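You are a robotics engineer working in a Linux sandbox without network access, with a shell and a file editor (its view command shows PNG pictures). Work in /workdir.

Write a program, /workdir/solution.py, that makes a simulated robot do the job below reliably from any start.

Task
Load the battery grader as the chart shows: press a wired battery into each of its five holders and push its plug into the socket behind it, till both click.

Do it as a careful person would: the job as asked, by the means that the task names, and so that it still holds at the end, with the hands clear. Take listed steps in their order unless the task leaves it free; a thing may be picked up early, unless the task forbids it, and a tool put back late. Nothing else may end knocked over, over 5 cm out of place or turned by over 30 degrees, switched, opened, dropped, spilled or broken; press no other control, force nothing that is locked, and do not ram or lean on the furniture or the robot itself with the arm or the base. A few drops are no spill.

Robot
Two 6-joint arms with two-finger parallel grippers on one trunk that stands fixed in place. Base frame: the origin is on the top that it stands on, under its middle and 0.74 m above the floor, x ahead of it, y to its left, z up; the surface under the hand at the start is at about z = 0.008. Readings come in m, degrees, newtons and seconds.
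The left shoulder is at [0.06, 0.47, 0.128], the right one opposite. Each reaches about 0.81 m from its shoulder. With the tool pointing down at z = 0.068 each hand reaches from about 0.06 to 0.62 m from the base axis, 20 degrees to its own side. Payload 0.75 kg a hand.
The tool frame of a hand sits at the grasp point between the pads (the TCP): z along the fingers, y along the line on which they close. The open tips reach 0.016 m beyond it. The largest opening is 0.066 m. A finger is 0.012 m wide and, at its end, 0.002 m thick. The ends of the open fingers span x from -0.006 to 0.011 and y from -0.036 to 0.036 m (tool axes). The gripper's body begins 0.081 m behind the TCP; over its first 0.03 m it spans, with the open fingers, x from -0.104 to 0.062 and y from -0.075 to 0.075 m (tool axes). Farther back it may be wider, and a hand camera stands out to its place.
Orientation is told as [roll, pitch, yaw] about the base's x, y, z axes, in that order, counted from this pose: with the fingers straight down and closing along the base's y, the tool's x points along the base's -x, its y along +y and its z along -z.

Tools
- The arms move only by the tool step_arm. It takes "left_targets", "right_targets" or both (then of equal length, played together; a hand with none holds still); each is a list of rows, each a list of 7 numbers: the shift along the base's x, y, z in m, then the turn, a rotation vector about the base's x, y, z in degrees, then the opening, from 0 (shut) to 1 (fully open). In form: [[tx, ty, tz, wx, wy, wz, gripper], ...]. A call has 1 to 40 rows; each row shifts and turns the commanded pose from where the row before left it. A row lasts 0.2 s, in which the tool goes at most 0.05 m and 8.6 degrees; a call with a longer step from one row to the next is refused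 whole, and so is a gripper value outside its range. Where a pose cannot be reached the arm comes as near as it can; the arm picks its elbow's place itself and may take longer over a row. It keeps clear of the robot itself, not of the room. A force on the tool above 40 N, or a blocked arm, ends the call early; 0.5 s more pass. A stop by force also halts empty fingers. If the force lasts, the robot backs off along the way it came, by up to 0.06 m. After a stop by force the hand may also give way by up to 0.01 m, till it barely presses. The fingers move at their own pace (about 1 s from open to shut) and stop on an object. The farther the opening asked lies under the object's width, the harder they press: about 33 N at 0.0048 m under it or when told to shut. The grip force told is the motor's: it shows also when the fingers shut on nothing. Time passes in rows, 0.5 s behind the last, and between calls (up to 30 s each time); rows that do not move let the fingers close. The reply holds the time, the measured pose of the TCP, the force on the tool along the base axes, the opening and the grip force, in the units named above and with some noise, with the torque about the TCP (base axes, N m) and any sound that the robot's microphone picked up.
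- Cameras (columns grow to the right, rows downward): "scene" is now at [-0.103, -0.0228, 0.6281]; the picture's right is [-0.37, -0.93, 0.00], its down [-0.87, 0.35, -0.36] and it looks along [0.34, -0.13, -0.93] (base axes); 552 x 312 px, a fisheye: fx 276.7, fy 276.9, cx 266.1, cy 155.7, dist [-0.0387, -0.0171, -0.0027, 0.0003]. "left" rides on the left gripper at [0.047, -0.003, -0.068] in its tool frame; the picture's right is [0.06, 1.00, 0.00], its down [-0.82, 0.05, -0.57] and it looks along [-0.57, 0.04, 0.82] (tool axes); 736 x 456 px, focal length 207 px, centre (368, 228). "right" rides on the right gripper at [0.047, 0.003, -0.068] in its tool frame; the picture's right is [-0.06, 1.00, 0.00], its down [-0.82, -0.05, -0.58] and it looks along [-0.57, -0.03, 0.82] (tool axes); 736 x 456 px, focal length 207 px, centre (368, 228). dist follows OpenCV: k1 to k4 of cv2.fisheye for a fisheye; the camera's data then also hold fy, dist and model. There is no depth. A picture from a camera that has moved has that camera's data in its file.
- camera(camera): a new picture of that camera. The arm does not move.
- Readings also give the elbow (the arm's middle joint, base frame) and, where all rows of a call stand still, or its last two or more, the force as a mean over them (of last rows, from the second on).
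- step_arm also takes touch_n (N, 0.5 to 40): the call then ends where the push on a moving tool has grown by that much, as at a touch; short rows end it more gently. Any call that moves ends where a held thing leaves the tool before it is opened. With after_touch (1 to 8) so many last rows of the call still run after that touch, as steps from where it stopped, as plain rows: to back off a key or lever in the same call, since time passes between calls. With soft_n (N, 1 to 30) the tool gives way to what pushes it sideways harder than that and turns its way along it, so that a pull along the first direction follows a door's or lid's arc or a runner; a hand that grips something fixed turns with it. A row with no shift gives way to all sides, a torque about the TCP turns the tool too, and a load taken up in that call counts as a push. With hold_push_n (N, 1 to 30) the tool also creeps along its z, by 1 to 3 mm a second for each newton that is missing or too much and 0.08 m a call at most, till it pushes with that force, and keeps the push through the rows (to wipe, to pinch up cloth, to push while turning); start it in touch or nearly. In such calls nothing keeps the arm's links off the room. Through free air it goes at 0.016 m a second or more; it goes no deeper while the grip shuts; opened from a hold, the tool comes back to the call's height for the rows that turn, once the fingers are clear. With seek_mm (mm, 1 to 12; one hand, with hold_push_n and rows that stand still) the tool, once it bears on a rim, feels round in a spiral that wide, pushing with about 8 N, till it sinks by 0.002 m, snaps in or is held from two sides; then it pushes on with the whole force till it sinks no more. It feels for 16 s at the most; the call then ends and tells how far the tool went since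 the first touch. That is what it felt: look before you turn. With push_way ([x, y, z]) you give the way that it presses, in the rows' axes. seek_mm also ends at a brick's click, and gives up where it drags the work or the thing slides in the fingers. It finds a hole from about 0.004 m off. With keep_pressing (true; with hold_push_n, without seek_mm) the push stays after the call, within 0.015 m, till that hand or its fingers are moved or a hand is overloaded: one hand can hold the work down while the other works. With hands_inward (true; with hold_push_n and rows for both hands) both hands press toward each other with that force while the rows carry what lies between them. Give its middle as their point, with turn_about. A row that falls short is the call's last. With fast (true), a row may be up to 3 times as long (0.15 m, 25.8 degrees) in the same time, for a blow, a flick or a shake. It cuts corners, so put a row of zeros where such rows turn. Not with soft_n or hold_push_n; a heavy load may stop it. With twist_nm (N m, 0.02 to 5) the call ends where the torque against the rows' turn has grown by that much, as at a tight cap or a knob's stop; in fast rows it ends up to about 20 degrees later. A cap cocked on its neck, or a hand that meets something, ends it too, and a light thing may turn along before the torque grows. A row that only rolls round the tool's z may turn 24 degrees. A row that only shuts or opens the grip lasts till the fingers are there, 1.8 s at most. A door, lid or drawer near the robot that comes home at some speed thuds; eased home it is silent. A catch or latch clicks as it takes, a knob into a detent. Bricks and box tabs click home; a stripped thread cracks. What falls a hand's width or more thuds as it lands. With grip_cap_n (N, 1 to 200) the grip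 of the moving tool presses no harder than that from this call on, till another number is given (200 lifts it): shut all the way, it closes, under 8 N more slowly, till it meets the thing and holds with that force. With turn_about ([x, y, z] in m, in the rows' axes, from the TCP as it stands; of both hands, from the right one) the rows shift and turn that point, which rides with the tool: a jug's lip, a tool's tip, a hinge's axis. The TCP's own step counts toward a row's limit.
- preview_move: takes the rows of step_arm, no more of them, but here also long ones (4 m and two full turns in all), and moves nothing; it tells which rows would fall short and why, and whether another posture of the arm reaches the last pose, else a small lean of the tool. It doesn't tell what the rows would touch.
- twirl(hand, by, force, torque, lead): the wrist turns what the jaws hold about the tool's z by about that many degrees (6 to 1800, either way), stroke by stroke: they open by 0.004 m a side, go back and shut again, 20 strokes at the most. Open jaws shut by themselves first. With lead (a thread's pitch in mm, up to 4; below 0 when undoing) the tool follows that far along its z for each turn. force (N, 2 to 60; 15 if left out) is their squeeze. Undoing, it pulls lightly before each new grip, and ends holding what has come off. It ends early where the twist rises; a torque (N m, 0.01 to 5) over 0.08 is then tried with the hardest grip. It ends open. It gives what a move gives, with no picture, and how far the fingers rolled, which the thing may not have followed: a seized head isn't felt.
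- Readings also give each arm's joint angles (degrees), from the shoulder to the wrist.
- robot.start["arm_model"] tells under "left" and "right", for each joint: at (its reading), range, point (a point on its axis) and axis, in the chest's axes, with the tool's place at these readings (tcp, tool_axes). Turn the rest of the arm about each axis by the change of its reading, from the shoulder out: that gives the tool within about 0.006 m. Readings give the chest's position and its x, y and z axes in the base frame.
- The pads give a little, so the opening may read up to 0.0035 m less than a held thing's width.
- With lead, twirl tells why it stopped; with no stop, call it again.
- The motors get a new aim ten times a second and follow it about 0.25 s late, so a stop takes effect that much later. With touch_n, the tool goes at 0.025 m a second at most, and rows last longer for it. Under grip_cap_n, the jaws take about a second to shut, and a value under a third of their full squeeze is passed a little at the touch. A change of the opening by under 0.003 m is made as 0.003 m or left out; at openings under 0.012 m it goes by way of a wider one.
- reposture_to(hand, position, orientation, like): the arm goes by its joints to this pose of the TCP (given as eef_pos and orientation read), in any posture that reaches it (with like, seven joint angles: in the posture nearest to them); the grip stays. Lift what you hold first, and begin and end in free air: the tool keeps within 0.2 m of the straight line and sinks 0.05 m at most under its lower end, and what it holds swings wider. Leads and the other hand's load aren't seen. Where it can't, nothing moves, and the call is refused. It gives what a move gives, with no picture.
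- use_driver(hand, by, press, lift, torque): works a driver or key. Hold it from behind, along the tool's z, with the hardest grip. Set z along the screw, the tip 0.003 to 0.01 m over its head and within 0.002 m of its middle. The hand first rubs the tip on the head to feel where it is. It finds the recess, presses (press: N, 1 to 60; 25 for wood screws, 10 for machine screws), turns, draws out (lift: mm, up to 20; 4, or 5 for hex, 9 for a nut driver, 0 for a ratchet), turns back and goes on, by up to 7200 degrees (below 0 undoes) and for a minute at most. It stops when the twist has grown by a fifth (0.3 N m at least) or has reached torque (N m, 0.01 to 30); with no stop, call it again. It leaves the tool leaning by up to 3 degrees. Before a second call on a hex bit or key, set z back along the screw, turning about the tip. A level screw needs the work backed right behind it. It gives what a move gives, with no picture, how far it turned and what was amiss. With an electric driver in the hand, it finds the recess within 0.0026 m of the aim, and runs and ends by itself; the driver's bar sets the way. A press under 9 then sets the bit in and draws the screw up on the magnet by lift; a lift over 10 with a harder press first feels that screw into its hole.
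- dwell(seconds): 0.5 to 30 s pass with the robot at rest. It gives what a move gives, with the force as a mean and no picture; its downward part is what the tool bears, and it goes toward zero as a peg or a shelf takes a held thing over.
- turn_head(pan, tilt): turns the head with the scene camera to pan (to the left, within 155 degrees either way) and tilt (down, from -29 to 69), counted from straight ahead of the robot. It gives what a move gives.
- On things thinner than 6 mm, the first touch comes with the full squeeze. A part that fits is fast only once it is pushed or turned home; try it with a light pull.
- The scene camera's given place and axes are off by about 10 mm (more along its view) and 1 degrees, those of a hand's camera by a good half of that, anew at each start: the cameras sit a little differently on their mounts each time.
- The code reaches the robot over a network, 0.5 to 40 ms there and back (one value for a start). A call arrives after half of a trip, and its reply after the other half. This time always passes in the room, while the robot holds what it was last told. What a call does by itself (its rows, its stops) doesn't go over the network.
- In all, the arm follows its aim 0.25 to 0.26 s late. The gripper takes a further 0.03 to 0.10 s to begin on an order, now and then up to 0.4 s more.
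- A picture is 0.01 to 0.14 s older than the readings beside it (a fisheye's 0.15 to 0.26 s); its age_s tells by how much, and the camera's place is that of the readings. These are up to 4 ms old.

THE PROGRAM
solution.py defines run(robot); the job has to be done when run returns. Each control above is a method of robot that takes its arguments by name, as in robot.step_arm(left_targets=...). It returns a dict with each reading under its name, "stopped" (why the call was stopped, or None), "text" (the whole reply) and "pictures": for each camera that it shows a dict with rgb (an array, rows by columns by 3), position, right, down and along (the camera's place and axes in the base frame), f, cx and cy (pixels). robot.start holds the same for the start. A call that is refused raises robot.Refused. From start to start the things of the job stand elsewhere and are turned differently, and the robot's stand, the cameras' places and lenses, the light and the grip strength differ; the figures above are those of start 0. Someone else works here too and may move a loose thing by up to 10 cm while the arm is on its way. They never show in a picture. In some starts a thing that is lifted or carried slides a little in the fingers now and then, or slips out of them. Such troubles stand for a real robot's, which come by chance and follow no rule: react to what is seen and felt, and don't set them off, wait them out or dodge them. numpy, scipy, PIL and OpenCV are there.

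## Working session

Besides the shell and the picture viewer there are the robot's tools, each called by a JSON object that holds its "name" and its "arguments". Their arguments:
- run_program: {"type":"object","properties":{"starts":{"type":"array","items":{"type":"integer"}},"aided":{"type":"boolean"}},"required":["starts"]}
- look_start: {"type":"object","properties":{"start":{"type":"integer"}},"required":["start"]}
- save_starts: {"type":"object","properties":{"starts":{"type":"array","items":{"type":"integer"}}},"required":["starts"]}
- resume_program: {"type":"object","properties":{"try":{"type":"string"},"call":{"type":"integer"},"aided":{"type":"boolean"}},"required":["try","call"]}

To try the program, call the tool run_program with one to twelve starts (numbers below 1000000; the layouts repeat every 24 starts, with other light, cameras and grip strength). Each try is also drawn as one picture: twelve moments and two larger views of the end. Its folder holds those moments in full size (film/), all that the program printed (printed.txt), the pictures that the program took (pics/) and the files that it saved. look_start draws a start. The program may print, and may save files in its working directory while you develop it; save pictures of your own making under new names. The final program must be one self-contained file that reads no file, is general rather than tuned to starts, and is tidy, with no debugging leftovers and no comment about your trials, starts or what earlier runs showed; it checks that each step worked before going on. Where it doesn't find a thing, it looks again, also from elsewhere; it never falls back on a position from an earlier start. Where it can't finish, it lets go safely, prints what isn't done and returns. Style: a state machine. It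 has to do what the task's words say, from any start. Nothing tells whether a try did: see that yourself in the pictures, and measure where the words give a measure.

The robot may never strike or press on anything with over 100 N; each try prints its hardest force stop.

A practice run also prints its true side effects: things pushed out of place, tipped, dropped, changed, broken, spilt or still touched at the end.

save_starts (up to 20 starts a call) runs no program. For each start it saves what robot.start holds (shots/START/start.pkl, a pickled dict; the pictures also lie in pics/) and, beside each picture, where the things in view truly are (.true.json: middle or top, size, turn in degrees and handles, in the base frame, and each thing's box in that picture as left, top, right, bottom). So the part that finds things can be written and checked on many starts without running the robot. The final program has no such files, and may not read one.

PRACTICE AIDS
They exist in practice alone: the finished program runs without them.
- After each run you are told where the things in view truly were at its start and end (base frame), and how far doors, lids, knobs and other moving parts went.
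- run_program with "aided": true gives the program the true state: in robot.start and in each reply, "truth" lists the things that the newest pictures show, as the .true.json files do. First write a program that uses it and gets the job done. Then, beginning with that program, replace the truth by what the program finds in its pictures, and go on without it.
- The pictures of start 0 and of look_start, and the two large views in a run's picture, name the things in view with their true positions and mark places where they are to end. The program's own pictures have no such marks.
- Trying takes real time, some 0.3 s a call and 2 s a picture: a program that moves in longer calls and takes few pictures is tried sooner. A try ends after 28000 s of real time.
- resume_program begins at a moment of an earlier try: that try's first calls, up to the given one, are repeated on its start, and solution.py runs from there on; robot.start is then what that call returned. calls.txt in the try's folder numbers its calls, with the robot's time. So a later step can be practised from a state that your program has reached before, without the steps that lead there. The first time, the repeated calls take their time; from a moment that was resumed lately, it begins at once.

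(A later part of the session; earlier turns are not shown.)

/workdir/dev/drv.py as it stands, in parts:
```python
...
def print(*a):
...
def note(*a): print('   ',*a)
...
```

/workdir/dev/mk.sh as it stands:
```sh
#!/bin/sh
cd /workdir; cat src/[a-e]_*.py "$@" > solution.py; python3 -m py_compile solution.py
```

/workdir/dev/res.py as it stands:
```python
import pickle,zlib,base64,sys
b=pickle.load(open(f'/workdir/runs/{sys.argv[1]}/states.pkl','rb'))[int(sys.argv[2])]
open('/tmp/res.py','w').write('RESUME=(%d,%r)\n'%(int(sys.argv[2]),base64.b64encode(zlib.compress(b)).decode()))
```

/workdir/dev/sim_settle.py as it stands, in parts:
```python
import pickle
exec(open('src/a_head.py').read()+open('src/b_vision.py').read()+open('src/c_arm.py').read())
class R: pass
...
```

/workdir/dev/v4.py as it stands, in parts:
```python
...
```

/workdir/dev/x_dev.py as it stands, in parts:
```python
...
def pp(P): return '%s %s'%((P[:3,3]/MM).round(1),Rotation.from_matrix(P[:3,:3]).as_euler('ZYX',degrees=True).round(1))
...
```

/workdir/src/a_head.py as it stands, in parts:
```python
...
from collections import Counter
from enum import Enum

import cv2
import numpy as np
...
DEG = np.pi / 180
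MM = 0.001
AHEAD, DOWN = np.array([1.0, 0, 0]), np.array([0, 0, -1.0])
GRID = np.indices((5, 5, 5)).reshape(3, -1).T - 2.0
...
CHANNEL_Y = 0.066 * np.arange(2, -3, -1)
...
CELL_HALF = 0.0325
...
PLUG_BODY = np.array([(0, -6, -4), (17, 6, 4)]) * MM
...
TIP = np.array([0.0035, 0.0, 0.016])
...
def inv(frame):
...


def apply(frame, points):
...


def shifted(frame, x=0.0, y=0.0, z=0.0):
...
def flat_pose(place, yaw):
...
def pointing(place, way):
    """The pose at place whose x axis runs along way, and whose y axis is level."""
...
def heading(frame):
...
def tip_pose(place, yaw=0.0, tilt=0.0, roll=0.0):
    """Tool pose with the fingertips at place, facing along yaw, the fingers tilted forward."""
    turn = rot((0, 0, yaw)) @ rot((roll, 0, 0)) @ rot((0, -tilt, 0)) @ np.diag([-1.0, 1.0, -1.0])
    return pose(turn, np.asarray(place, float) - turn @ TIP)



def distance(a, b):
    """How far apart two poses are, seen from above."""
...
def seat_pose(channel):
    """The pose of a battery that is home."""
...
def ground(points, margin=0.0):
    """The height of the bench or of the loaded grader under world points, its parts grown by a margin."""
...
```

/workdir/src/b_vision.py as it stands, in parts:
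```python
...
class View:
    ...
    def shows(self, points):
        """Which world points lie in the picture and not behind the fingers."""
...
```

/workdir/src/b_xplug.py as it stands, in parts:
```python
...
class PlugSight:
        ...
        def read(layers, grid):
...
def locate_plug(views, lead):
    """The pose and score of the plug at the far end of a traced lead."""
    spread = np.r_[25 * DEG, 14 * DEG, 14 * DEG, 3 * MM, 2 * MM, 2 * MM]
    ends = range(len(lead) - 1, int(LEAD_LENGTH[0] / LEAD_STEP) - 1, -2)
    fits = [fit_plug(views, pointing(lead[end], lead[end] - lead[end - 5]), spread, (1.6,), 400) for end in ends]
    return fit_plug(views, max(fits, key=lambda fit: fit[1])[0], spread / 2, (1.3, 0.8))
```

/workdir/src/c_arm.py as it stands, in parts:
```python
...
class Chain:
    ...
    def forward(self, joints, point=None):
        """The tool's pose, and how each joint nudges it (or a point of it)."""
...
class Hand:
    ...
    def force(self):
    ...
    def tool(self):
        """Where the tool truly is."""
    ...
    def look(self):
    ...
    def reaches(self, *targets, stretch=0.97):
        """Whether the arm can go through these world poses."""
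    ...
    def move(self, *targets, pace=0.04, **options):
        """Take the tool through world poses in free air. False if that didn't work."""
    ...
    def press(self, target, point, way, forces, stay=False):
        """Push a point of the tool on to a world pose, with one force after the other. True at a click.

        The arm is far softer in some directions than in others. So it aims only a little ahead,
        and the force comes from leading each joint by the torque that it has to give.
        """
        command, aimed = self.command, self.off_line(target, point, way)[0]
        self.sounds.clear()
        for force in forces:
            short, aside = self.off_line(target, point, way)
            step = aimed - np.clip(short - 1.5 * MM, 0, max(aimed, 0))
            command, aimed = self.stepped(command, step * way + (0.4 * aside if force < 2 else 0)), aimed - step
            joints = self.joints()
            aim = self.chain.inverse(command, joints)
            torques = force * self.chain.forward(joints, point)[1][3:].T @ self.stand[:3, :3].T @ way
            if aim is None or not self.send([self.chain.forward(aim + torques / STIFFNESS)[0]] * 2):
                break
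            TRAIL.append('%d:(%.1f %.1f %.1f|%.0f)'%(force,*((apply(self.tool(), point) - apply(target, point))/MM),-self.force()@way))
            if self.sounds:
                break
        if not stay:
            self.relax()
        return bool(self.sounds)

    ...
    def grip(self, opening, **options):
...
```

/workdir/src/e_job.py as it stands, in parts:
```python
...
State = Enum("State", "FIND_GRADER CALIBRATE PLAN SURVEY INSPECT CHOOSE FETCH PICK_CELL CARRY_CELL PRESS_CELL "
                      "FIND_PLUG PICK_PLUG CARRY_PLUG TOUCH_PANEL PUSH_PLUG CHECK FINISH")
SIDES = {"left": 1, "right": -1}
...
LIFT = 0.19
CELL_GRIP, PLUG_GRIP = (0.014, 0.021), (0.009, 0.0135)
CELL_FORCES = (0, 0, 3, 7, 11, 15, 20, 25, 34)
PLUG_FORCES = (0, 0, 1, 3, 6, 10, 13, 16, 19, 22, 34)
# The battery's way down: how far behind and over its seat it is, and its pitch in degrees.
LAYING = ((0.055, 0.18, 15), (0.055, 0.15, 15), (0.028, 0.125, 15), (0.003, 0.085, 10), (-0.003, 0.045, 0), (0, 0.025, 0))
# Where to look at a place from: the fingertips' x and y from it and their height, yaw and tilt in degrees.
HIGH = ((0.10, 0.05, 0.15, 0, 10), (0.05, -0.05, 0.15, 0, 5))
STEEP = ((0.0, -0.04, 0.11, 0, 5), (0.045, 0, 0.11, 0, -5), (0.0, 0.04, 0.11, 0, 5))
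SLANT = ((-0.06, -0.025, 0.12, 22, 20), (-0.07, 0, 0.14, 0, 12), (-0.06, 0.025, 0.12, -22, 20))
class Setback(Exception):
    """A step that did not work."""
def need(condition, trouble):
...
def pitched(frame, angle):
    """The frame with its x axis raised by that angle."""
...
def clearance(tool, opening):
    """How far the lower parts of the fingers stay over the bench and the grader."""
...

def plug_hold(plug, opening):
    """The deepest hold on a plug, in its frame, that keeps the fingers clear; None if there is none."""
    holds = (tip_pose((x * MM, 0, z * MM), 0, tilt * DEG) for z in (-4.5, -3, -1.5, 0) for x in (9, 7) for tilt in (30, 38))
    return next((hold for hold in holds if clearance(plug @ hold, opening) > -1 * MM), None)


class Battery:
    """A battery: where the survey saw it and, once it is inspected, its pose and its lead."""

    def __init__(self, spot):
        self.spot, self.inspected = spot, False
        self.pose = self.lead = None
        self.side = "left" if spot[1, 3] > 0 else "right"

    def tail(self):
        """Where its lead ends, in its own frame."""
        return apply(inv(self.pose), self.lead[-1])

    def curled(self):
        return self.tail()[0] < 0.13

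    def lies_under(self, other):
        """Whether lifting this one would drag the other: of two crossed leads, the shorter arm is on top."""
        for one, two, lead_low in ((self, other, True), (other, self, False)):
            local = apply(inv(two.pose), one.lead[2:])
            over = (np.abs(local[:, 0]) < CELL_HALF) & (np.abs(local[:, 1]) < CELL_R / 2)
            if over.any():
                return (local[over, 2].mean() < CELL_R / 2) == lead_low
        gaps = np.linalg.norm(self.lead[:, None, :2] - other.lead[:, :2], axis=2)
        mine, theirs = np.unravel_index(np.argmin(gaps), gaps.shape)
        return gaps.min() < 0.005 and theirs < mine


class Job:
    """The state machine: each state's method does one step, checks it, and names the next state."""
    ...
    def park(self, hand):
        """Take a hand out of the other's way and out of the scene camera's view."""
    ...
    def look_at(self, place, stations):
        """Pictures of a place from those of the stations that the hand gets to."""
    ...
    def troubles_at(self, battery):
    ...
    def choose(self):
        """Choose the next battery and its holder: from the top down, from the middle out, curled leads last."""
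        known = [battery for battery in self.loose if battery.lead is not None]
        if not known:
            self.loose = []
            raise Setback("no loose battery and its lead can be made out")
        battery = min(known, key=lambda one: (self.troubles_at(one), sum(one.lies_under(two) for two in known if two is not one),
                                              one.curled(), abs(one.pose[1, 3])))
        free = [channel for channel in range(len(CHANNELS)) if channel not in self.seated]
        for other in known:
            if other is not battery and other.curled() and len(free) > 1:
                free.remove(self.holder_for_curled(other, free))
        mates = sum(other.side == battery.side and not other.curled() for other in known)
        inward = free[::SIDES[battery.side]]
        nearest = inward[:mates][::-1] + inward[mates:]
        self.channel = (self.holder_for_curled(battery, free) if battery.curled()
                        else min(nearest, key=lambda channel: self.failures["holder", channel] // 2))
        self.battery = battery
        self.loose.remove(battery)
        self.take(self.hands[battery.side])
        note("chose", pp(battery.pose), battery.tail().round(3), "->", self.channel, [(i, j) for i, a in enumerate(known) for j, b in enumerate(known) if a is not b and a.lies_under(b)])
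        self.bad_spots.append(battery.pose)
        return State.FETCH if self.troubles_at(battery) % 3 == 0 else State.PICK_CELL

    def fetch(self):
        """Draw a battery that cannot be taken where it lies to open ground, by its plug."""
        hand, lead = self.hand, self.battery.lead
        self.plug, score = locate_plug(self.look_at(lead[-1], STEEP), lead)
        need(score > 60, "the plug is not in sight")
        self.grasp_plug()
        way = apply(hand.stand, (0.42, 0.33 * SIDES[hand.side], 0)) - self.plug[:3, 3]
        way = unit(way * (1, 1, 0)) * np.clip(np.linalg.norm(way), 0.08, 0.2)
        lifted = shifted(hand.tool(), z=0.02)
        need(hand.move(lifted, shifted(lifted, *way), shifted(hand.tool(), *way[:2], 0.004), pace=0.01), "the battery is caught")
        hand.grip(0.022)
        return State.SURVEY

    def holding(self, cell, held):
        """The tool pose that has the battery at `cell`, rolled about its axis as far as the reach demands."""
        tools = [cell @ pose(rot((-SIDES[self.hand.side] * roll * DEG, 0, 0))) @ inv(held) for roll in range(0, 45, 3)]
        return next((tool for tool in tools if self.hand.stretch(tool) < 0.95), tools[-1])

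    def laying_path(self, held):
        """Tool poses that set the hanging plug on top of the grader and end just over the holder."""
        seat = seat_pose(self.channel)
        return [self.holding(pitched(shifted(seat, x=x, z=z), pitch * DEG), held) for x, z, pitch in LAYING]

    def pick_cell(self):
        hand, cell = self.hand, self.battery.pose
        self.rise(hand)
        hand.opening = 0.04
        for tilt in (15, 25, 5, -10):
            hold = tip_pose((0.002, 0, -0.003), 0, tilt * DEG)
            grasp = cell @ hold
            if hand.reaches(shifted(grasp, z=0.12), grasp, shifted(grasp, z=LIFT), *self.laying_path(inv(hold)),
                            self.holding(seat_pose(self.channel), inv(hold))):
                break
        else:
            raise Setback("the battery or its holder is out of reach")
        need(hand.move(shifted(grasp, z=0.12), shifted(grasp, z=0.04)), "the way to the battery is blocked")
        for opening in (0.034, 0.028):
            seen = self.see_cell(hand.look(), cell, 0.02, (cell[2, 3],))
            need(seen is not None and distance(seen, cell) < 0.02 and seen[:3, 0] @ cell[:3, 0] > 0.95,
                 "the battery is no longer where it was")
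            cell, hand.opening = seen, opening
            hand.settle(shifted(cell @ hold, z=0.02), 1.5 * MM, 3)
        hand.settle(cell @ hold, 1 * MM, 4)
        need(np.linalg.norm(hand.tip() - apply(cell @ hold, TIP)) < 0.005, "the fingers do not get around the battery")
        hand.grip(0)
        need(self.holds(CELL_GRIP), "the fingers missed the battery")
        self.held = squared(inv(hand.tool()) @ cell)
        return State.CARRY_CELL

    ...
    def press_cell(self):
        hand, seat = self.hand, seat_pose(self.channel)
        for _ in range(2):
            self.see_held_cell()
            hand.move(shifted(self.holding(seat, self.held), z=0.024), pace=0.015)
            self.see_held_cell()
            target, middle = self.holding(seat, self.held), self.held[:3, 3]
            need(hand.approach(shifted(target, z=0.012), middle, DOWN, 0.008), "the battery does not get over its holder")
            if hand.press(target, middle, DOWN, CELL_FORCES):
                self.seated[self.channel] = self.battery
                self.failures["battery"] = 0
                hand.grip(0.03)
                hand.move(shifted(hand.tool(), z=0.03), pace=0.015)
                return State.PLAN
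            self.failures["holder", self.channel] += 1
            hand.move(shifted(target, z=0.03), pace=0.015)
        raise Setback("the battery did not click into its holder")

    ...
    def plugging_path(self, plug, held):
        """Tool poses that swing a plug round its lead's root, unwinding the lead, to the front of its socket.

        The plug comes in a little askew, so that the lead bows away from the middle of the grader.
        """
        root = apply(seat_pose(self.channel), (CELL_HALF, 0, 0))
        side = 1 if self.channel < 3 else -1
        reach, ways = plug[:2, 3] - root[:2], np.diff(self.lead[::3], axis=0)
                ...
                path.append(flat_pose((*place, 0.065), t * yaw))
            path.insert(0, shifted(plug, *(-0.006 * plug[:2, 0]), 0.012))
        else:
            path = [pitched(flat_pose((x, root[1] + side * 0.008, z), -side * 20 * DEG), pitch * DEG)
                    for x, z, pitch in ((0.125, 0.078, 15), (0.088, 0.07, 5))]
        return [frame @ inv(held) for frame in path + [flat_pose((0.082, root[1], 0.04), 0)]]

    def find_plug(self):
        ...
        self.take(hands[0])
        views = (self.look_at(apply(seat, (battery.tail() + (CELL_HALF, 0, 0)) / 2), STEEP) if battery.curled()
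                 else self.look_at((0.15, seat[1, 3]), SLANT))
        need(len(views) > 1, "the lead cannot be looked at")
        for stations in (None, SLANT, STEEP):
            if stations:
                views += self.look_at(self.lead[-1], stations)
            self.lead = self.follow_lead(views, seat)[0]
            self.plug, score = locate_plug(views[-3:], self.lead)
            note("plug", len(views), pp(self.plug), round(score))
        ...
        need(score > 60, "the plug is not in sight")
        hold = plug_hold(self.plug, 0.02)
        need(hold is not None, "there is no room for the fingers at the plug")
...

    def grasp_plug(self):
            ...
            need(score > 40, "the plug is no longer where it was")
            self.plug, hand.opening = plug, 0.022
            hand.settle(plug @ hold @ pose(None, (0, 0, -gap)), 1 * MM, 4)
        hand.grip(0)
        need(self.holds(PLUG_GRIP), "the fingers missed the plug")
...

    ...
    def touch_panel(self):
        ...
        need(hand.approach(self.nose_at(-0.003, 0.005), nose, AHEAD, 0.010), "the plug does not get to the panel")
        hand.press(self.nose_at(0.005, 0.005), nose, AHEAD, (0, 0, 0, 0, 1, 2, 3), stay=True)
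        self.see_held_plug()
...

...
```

View /tmp/m.png

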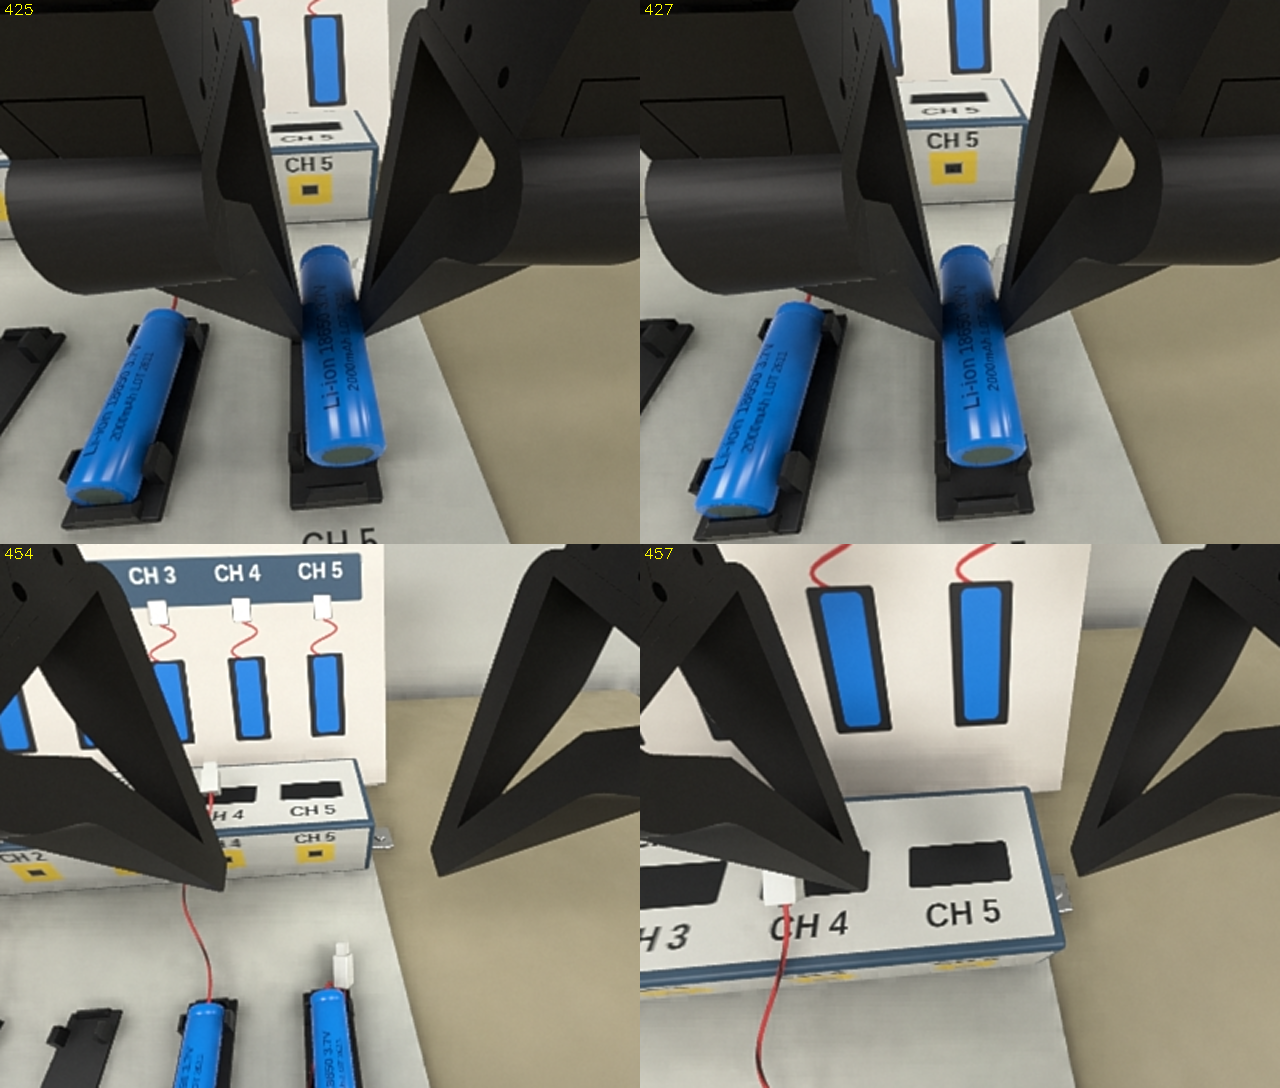

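```bash
cd /workdir && cat > /tmp/exp.py <<'EOF'
LAYING = ((0.11, 0.215, 15), (0.10, 0.175, 15), (0.07, 0.14, 15), (0.035, 0.11, 15), (0.003, 0.075, 10), (-0.003, 0.045, 0), (0, 0.025, 0))
def carry_cell(self):
    hand=self.hand; L=self.hands['left']
    def side(y=0.0,x=0.04):
        L.move(tip_pose((x,y,0.16),-90*DEG,30*DEG)); L.look(); self.park(L)
    hand.move(shifted(hand.tool(), z=LIFT),pace=0.012)
    at=lambda x,y,z,yaw=0,p=0: pitched(flat_pose((x,y,z),yaw*DEG),p*DEG)@inv(self.held)
    for k in range(2):
        print(hand.move(at(0.165,-0.25,0.19,-90),pace=0.02))
        print(hand.move(*[at(*q) for q in [(0.165,-0.25,0.13,-90),(0.165,-0.20,0.095,-90,-10),(0.165,-0.16,0.080,-90,-15),(0.165,-0.12,0.079,-90,-15)]],pace=0.012)); hand.look()
        print(hand.move(at(0.165,-0.16,0.2,-90),pace=0.02))
        print(hand.move(at(0.0,-0.23,0.19),pace=0.02)); side()
    print(hand.move(*self.laying_path(self.held),pace=0.015))
    return State.PRESS_CELL
Job.carry_cell=carry_cell
def stopper(job,state):
    if state.name=='PLAN':
        job.look_at((0.07,CHANNEL_Y[job.channel]),SLANT[1:2]+STEEP[1:2]); return True
STOP=stopper
EOF
dev/mk.sh dev/x_dev.py dev/drv.py /tmp/res.py /tmp/exp.py
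```

```text
(no output)
```

{"name": "resume_program", "arguments": {"try": "036_start12", "call": 368}}

```text
start 12: the program ran to its end; ended at 444 s after 52 calls; force stops 0; side effects: none; picture: runs/039_start12/film.png
truly, at the start (base frame, m): red battery lead middle [0.242, 0.383, 0.003]; wired battery middle [0.15, 0.343, 0.009], turned -70.0 degrees; white lead plug middle [0.319, 0.404, 0.004], turned -70.0 degrees; red battery lead middle [0.366, 0.315, 0.003]; wired battery middle [0.267, 0.325, 0.009], turned -90.0 degrees; white lead plug middle [0.446, 0.324, 0.004], turned -90.0 degrees; red battery lead middle [0.417, 0.21, 0.003]; wired battery middle [0.318, 0.196, 0.009], turned -86.0 degrees; white lead plug middle [0.497, 0.207, 0.004], turned -86.0 degrees; red battery lead middle [0.286, -0.234, 0.004]; wired battery middle [0.274, -0.222, 0.01], turned 45.0 degrees; white lead plug middle [0.356, -0.257, 0.004], turned -63.0 degrees; red battery lead middle [0.294, -0.392, 0.003]; wired battery middle [0.205, -0.438, 0.009], turned -68.0 degrees; white lead plug middle [0.371, -0.371, 0.004], turned -68.0 degrees; loading chart middle [0.66, -0.034, 0.133], turned -90.0 degrees
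truly, at the end (base frame, m): wired battery middle [0.15, 0.343, 0.009], turned -70.0 degrees; red battery lead middle [0.423, 0.09, 0.041]; wired battery middle [0.33, 0.102, 0.021], turned -90.0 degrees; red battery lead middle [0.422, 0.049, 0.04]; wired battery middle [0.329, 0.036, 0.021], turned -90.0 degrees; white lead plug middle [0.489, 0.051, 0.083], turned -82.0 degrees; red battery lead middle [0.388, -0.129, 0.033]; wired battery middle [0.33, -0.162, 0.023], turned -90.0 degrees; white lead plug middle [0.449, -0.095, 0.064], turned -153.0 degrees; red battery lead middle [0.422, -0.086, 0.041]; wired battery middle [0.329, -0.096, 0.021], turned -90.0 degrees; white lead plug middle [0.49, -0.091, 0.082], turned -87.0 degrees; loading chart middle [0.66, -0.034, 0.133], turned -90.0 degrees
seated [0, 1, 3, 4] plugged set()
```

```bash
cd /workdir && cat runs/039_start12/log.txt | cut -c1-250; N=$(ls runs/039_start12/pics | grep png | sort -n | sed 's/_.*//' | uniq | tail -8 | tr '\n' ' '); echo $N; python3 dev/v4.py 039_start12 4 218 40 518 400 1.4 $N
```

```text
PICK_CELL 368 right 4
CARRY_CELL 378 right 4
True
True
False
True
True
True
False
True
True
PRESS_CELL 394 right 4
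    held cell [-4.   0.1 -0. ] [-0.6 -4.6  0. ] [49, 51, 49]
    held cell [-0. -0.  0.] [-0.1 -0.1  0. ] [52, 51, 48]
   [410] ['heard: snap']
    0:(0.5 -0.5 10.7|1) 0:(0.9 -0.1 9.6|-0) 3:(0.4 0.2 7.9|5) 7:(0.4 0.0 5.6|10) 11:(-0.3 0.2 2.3|12) 15:(-0.6 0.2 1.7|21) 20:(-0.6 0.3 0.4|24)
PLAN 413 right 4
424 427 432 435 438 440 461 464
```

View /tmp/m.png

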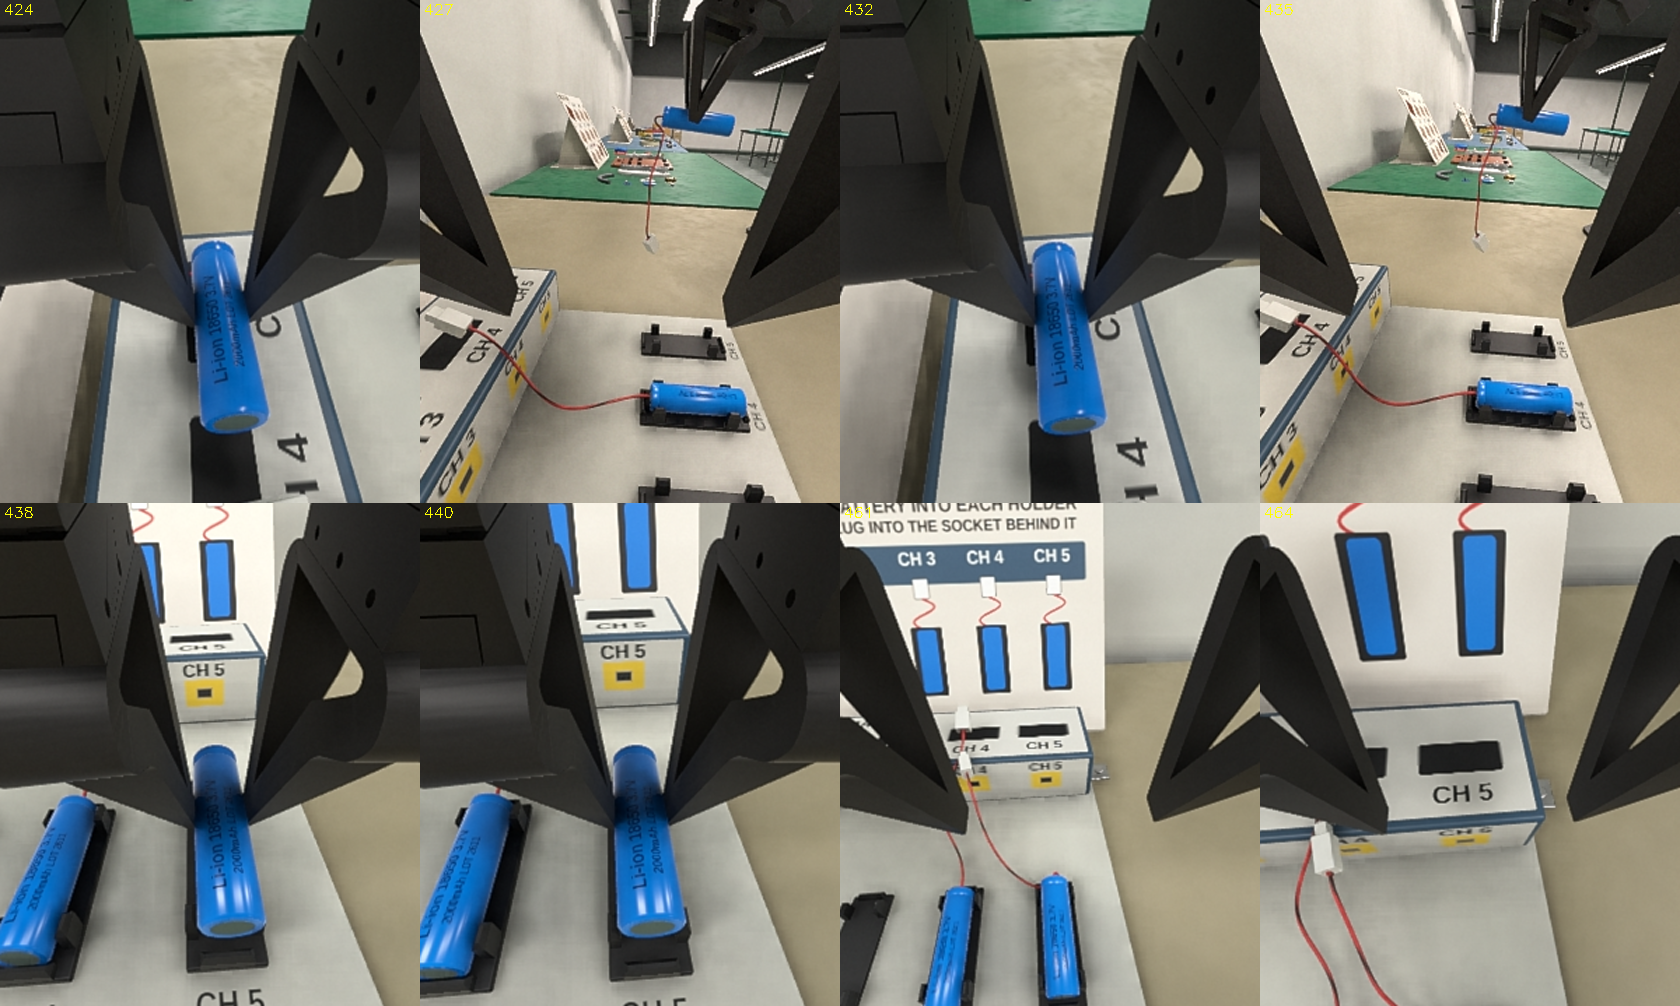

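```bash
cd /workdir && cat > /tmp/exp.py <<'EOF'
def pick_cell(self):
    Job.pick_cell=_pick
    hand, lead = self.hand, self.battery.lead
    self.plug, score = locate_plug(self.look_at(lead[-1], STEEP), lead)
    note(pp(self.plug),score)
    self.grasp_plug()
    side=SIDES[hand.side]; root=lead[0]; yaw=heading(self.plug)
    at=lambda x,y,z,yaw=0,p=0: pitched(flat_pose((x,y,z),yaw),p*DEG)@inv(self.held)
    mid=(root+self.plug[:3,3])/2
    print(hand.move(shifted(hand.tool(),z=0.02),at(*mid[:2],0.11,yaw/2,10),at(*root[:2],0.16,0,20),at(*root[:2],0.245,0,20),pace=0.012))
    y=side*0.26; x0=apply(hand.stand,(0.24,0,0))[0]
    print(hand.move(at(x0,y,0.245,0,20),pace=0.012))
    L=self.hands['left']; L.move(tip_pose((x0,-0.02,0.16),-90*DEG,30*DEG)); L.look(); self.park(L)
    print(hand.move(*[at(x0+x,y,z,0,p) for x,z,p in ((0,0.21,20),(0.06,0.175,20),(0.13,0.11,20),(0.19,0.035,10),(0.215,0.012,0),(0.25,0.008,0))],pace=0.012))
    hand.grip(0.024); hand.move(shifted(hand.tool(),z=0.03),pace=0.015)
    return State.SURVEY
_pick=Job.pick_cell
Job.pick_cell=pick_cell
def stopper(job,state):
    if state.name=='PLAN' and 4 in job.seated:
        job.look_at((0.07,CHANNEL_Y[job.channel]),SLANT[1:2]+STEEP[1:2]); return True
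STOP=stopper
Job.troubles_at=lambda s,b: 1 if b.side=='right' else 2
EOF
dev/mk.sh dev/x_dev.py dev/drv.py /tmp/res.py /tmp/exp.py
```

```text
(no output)
```

{"name": "resume_program", "arguments": {"try": "036_start12", "call": 368}}

```text
start 12: the program ran to its end; ended at 428 s after 69 calls; force stops 0; side effects: none; picture: runs/040_start12/film.png
truly, at the start (base frame, m): red battery lead middle [0.242, 0.383, 0.003]; wired battery middle [0.15, 0.343, 0.009], turned -70.0 degrees; white lead plug middle [0.319, 0.404, 0.004], turned -70.0 degrees; red battery lead middle [0.366, 0.315, 0.003]; wired battery middle [0.267, 0.325, 0.009], turned -90.0 degrees; white lead plug middle [0.446, 0.324, 0.004], turned -90.0 degrees; red battery lead middle [0.417, 0.21, 0.003]; wired battery middle [0.318, 0.196, 0.009], turned -86.0 degrees; white lead plug middle [0.497, 0.207, 0.004], turned -86.0 degrees; red battery lead middle [0.286, -0.234, 0.004]; wired battery middle [0.274, -0.222, 0.01], turned 45.0 degrees; white lead plug middle [0.356, -0.257, 0.004], turned -63.0 degrees; red battery lead middle [0.294, -0.392, 0.003]; wired battery middle [0.205, -0.438, 0.009], turned -68.0 degrees; white lead plug middle [0.371, -0.371, 0.004], turned -68.0 degrees; loading chart middle [0.66, -0.034, 0.133], turned -90.0 degrees
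truly, at the end (base frame, m): red battery lead middle [0.242, 0.383, 0.003]; wired battery middle [0.15, 0.343, 0.009], turned -70.0 degrees; white lead plug middle [0.319, 0.404, 0.004], turned -70.0 degrees; red battery lead middle [0.423, 0.09, 0.041]; wired battery middle [0.33, 0.102, 0.021], turned -90.0 degrees; red battery lead middle [0.422, 0.049, 0.04]; wired battery middle [0.329, 0.036, 0.021], turned -90.0 degrees; white lead plug middle [0.489, 0.051, 0.083], turned -82.0 degrees; red battery lead middle [0.331, -0.155, 0.022]; wired battery middle [0.33, -0.162, 0.023], turned -90.0 degrees; red battery lead middle [0.422, -0.086, 0.041]; wired battery middle [0.329, -0.096, 0.021], turned -90.0 degrees; loading chart middle [0.66, -0.034, 0.133], turned -90.0 degrees
SETBACK 377 4 PICK_CELL: there is no room for the fingers at the plug
seated [0, 1, 3, 4] plugged set()
```

```bash
cd /workdir && python3 - <<'EOF'
p='src/e_job.py'; s=open(p).read()
a=s.index('def plug_hold('); b=s.index('class Battery:')
s=s[:a]+'''def plug_hold(plug):
    """The best hold on a plug, in its frame, that keeps the fingers clear; None if there is none."""
    corners = apply(plug, list(product(*PLUG_BODY.T)))
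    plug = shifted(plug, z=max(np.max(ground(corners, -3 * MM) - corners[:, 2]), 0))
    choices = sorted(product((-4.5, -3, -1.5, 0), (0, 12, -12, 24, -24), (9, 7), (30, 38)),
                     key=lambda choice: choice[0] + abs(choice[1]) / 6)
    holds = (tip_pose((x * MM, 0, z * MM), 0, tilt * DEG, roll * DEG) for z, roll, x, tilt in choices)
    return next((hold for hold in holds if clearance(plug @ hold, 0.02) > -0.5 * MM), None)


'''+s[b:]
s=s.replace("plug_hold(self.plug, 0.02)","plug_hold(self.plug)")
s=s.replace('''            self.plug, hand.opening = plug, 0.022
''','''            self.plug, hand.opening = plug, 0.022
            hold = hold if plug_hold(plug) is None else plug_hold(plug)
''')
open(p,'w').write(s)
p='src/a_head.py'; s=open(p).read()
s=s.replace("from enum import Enum\n","from enum import Enum\nfrom itertools import product\n").replace("turn @ TIP)\n\n\n\n","turn @ TIP)\n\n\n")
open(p,'w').write(s)
EOF
dev/mk.sh dev/x_dev.py dev/drv.py /tmp/res.py /tmp/exp.py
```

```text
(no output)
```

{"name": "resume_program", "arguments": {"try": "036_start12", "call": 368}}

```text
start 12: the program ran to its end; ended at 464 s after 93 calls; force stops 0; side effects: none; picture: runs/041_start12/film.png
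truly, at the start (base frame, m): red battery lead middle [0.242, 0.383, 0.003]; wired battery middle [0.15, 0.343, 0.009], turned -70.0 degrees; white lead plug middle [0.319, 0.404, 0.004], turned -70.0 degrees; red battery lead middle [0.366, 0.315, 0.003]; wired battery middle [0.267, 0.325, 0.009], turned -90.0 degrees; white lead plug middle [0.446, 0.324, 0.004], turned -90.0 degrees; red battery lead middle [0.417, 0.21, 0.003]; wired battery middle [0.318, 0.196, 0.009], turned -86.0 degrees; white lead plug middle [0.497, 0.207, 0.004], turned -86.0 degrees; red battery lead middle [0.286, -0.234, 0.004]; wired battery middle [0.274, -0.222, 0.01], turned 45.0 degrees; white lead plug middle [0.356, -0.257, 0.004], turned -63.0 degrees; red battery lead middle [0.294, -0.392, 0.003]; wired battery middle [0.205, -0.438, 0.009], turned -68.0 degrees; white lead plug middle [0.371, -0.371, 0.004], turned -68.0 degrees; loading chart middle [0.66, -0.034, 0.133], turned -90.0 degrees
truly, at the end (base frame, m): wired battery middle [0.15, 0.343, 0.009], turned -70.0 degrees; red battery lead middle [0.423, 0.09, 0.041]; wired battery middle [0.33, 0.102, 0.021], turned -90.0 degrees; red battery lead middle [0.422, 0.049, 0.04]; wired battery middle [0.329, 0.036, 0.021], turned -90.0 degrees; white lead plug middle [0.489, 0.051, 0.083], turned -82.0 degrees; red battery lead middle [0.401, -0.124, 0.042]; wired battery middle [0.329, -0.162, 0.021], turned -90.0 degrees; white lead plug middle [0.455, -0.076, 0.065], turned -21.0 degrees; red battery lead middle [0.422, -0.086, 0.04]; wired battery middle [0.329, -0.096, 0.021], turned -90.0 degrees; white lead plug middle [0.489, -0.093, 0.082], turned -89.0 degrees; loading chart middle [0.66, -0.034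, 0.133], turned -90.0 degrees
seated [0, 1, 3, 4] plugged set()
```

```bash
cd /workdir && cat runs/041_start12/log.txt | cut -c1-250; N=$(ls runs/041_start12/pics | grep png | sort -n | sed 's/_.*//' | uniq | tail -18 | tr '\n' ' '); echo $N; set -- $N; python3 dev/v4.py 041_start12 4 168 40 568 456 1.1 $3 $4 $5 $6 $9 ${10} ${13} ${14} ${15} ${16} ${17} ${18}
```

```text
PICK_CELL 368 right 4
    [  16.3 -232.4   -0.1] [ 27.2  -4.1 -16.5] 233.82005279437067
    pregrasp [  15.8 -231.5    2.3] [25.5 -2.9 -5.5] 80 [ 4.  -3.2 12.3] [173.2  29.3 166.2]
    pregrasp [  16.6 -231.5    2.3] [23.8 -8.8 -4. ] 68 [ 4.   0.  14.1] [180.  30. 180.]
True
True
True
SURVEY 396 right 4
INSPECT 400 right 4
    cell [  -1.7 -238.4    5.7] [-25.9   4.2  -0.1] [ 0.48 -0.47]
    lead 5 0.39 0 [0.136 0.044 0.023]
CHOOSE 415 right 4
    chose [  -1.7 -238.4    5.7] [-25.9   4.2  -0.1] [0.136 0.044 0.023] -> 4 []
PICK_CELL 415 right 4
CARRY_CELL 427 right 4
PRESS_CELL 430 right 4
    held cell [-3.4  0.1  1.1] [-1.2 -3.5  0. ] [44, 48, 43]
    held cell [-0. -0. -0.] [-0.   0.1 -0. ] [46, 48, 44]
   [451] ['heard: snap']
    0:(-0.8 -0.0 10.7|0) 0:(-0.5 0.7 10.1|0) 3:(-0.9 0.6 8.6|4) 7:(-1.4 0.1 6.4|7) 11:(-1.8 0.2 2.8|10) 15:(-1.9 0.1 1.0|16)
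PLAN 454 right 4
412 415 418 421 424 434 443 446 449 452 455 458 462 464 475 477 503 506
```

View /tmp/m.png

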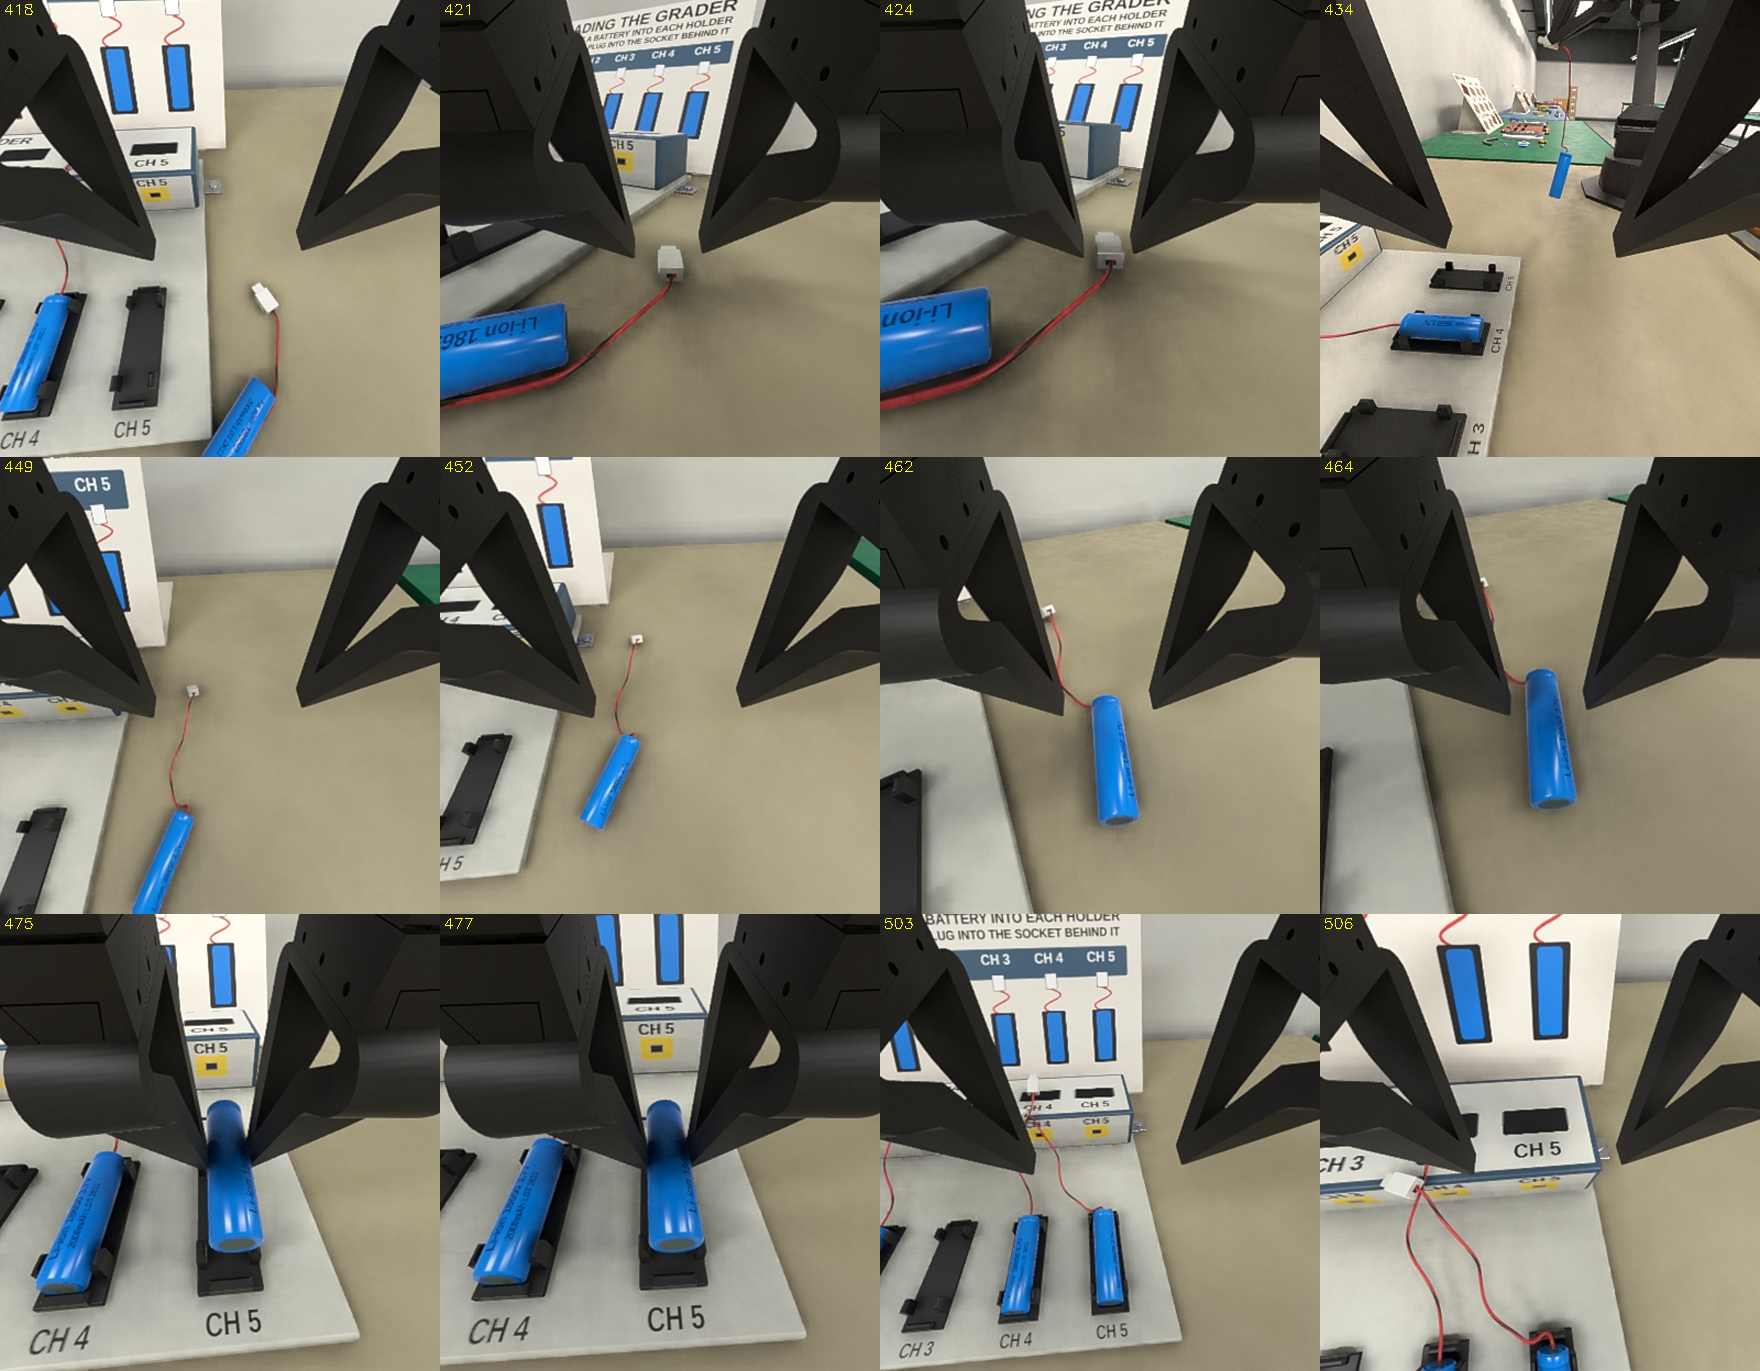

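```bash
cd /workdir && python3 - <<'EOF'
p='src/c_arm.py'; s=open(p).read()
s=s.replace('"""Push a point of the tool on to a world pose, with one force after the other. True at a click.','"""Push a point of the tool along `way` to a world pose, with one force after the other. True at a click.')
s=s.replace("(0.4 * aside if force < 2 else 0)","0.4 * aside * (force @ way < 2)")
s=s.replace("torques = force * self.chain.forward(joints, point)[1][3:].T @ self.stand[:3, :3].T @ way","torques = self.chain.forward(joints, point)[1][3:].T @ self.stand[:3, :3].T @ force")
s=s.replace("%(force,*(","%(force@way,*(")
open(p,'w').write(s)
p='src/e_job.py'; s=open(p).read()
s=s.replace('''CELL_FORCES = (0, 0, 3, 7, 11, 15, 20, 25, 34)
PLUG_FORCES = (0, 0, 1, 3, 6, 10, 13, 16, 19, 22, 34)
''','''# Forces of the pushes. A battery that does not click is slid to and fro, off the holder's end walls.
CELL_FORCES = np.array([(ahead, 0, -down) for down, ahead in (
    (0, 0), (0, 0), (3, 0), (7, 0), (11, 0), (15, 0), (20, 0), (16, 12), (21, 12), (16, -12), (21, -12), (25, 0), (31, 0))])
TOUCH_FORCES = np.outer((0, 0, 0, 0, 1, 2, 3), AHEAD)
PLUG_FORCES = np.outer((0, 0, 1, 3, 6, 10, 13, 16, 19, 22, 34), AHEAD)
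''')
s=s.replace("AHEAD, (0, 0, 0, 0, 1, 2, 3), stay=True)","AHEAD, TOUCH_FORCES, stay=True)")
s=s.replace('''# Where to look at''','''# The plug's way that lays a hanging battery down: how far ahead and how high it is, and its pitch in degrees.
TOWING = ((0, 0.245, 20), (0, 0.21, 20), (0.06, 0.175, 20), (0.13, 0.11, 20), (0.19, 0.04, 10), (0.215, 0.02, 0), (0.25, 0.016, 0))
# Where to look at''')
s=s.replace('''        hand, seat = self.hand, seat_pose(self.channel)
        for _ in range(2):''','''        hand, seat = self.hand, shifted(seat_pose(self.channel), x=1 * MM)  # the arm swings back as it presses
        for _ in range(2):''')
s=s.replace('''    def curled(self):
        return self.tail()[0] < 0.13
''','''    def curled(self):
        """Whether its plug lies anywhere but straight ahead of it."""
        return np.linalg.norm(self.tail()[:2] - (0.17, 0)) > 0.035

    def tucked(self):
        """Whether its lead runs back so close to it that the holder would trap the lead."""
        x, y, z = apply(inv(self.pose), self.lead[3:]).T
        return np.any((np.abs(x) < CELL_HALF - 0.005) & (np.hypot(y, z) < 0.015) & (z < 0.004))
''')
a=s.index('        self.bad_spots.append(battery.pose)'); b=s.index('    def holding(')
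s=s[:a]+'''        self.bad_spots.append(battery.pose)
        tries = self.troubles_at(battery)
        return State.FETCH if tries % 3 == 0 or battery.tucked() and tries < 3 else State.PICK_CELL

    def open_strip(self):
        """The near end of a strip of bench beside the grader that is clear of the other batteries."""
        hand = self.hand
        others = [apply(other.spot, np.outer((-1, 0, 1), CELL_HALF * AHEAD)) for other in self.loose]
        others = np.vstack([[(9, 9, 9)]] + others + [other.lead for other in self.loose if other.lead is not None])
        x = apply(hand.stand, (0.24, 0, 0))[0]
        near = others[np.abs(others[:, 0] - x - 0.13) < 0.17, 1]
        lanes = SIDES[hand.side] * np.arange(0.26, 0.42, 0.02)
        return x, max(lanes, key=lambda y: np.min(np.abs(near - y), initial=0.05))

    def fetch(self):
        """Lift a battery by its plug, which pulls its lead straight, and lay it out on open bench."""
        hand, lead = self.hand, self.battery.lead
        self.failures["battery"] += 1
        self.plug, score = locate_plug(self.look_at(lead[-1], STEEP), lead)
        need(score > 60, "the plug is not in sight")
        self.grasp_plug()
        x, y = self.open_strip()
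        towing = [pitched(flat_pose((x + ahead, y, z), 0), pitch * DEG) for ahead, z, pitch in TOWING]
        start, yaw = self.plug[:3, 3], heading(self.plug)
        for share in (1, 0.5, 0):
            lifting = [pitched(flat_pose((*(start + min(t, share) * (lead[0] - start))[:2], z), (1 - t) * yaw), t * 20 * DEG)
                       for t, z in ((0, start[2] + 0.02), (0.5, 0.11), (1, 0.16), (1, TOWING[0][1]))]
            path = [frame @ inv(self.held) for frame in lifting + towing]
            if hand.reaches(*path):
                break
        need(hand.move(*path, pace=0.012), "the battery is caught")
        need(self.holds(PLUG_GRIP), "the plug has slipped out")
        hand.grip(0.024)
        hand.move(shifted(hand.tool(), z=0.03), pace=0.015)
        return State.SURVEY

'''+s[b:]
s=s.replace('''            raise Setback("the battery or its holder is out of reach")
''','''            self.failures["holder", self.channel] += 1
            return State.FETCH
''')
s=s.replace('''            path.insert(0, shifted(plug, *(-0.006 * plug[:2, 0]), 0.012))
''','')
s=s.replace('''        return [frame @ inv(held) for frame in path + [flat_pose((0.082, root[1], 0.04), 0)]]''','''        lifted = shifted(plug, *(-0.006 * plug[:2, 0]), 0.012)
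        return [frame @ inv(held) for frame in [lifted] + path + [flat_pose((0.082, root[1], 0.04), 0)]]''')
s=s.replace('''        views = (self.look_at(apply(seat, (battery.tail() + (CELL_HALF, 0, 0)) / 2), STEEP) if battery.curled()
                 else self.look_at((0.15, seat[1, 3]), SLANT))
''','''        middle = apply(seat, (battery.tail() + (CELL_HALF, 0, 0)) / 2)
        views = self.look_at(middle, STEEP) if battery.tail()[0] < 0.09 else self.look_at((0.15, middle[1]), SLANT)
''')
s=s.replace('''        for stations in (None, SLANT, STEEP):
            if stations:
                views += self.look_at(self.lead[-1], stations)
''','''        for stations in (None, STEEP, SLANT):
            if stations:
                views += self.look_at(self.lead[-1], stations)
''')
s=s.replace("self.plug, score = locate_plug(views[-3:], self.lead)","self.plug, score = locate_plug(views, self.lead)")
open(p,'w').write(s)
p='src/b_xplug.py'; s=open(p).read()
s=s.replace('''    spread = np.r_[25 * DEG, 14 * DEG, 14 * DEG, 3 * MM, 2 * MM, 2 * MM]
''','''    around = apply(pointing(lead[-1], lead[-1] - lead[-6]), MM * GRID[::6] * (7, 3, 2) + (0.008, 0, 0))
    views = sorted(views, key=lambda view: np.linalg.norm(view.camera[:3, 3] - lead[-1]) - view.shows(around).mean())[:3]
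    spread = np.r_[25 * DEG, 14 * DEG, 14 * DEG, 3 * MM, 2 * MM, 2 * MM]
''')
open(p,'w').write(s)
EOF
dev/mk.sh dev/x_dev.py dev/drv.py; cat > dev/ends.py <<'EOF'
import sys,glob,re
for r in sorted(glob.glob(f'/workdir/runs/{sys.argv[1]}_start*'),key=lambda r:int(r.split('start')[1])):
    L=open(r+'/log.txt').read().split('\n'); print('==',r.split('/')[-1],'FETCH',sum(l.startswith('FETCH ') for l in L))
    st=None; out=[]
    for l in L:
        if re.match(r'[A-Z_]+ \d',l): st=l.split()
        if l.strip().startswith('0:(') and st[0] in('PRESS_CELL','PUSH_PLUG'): out.append(st[0][-4]+st[3]+' '+re.findall(r'\d+:\([^)]*\)',l)[-1])
    print('  ',' '.join(out))
EOF
```

```text
(no output)
```

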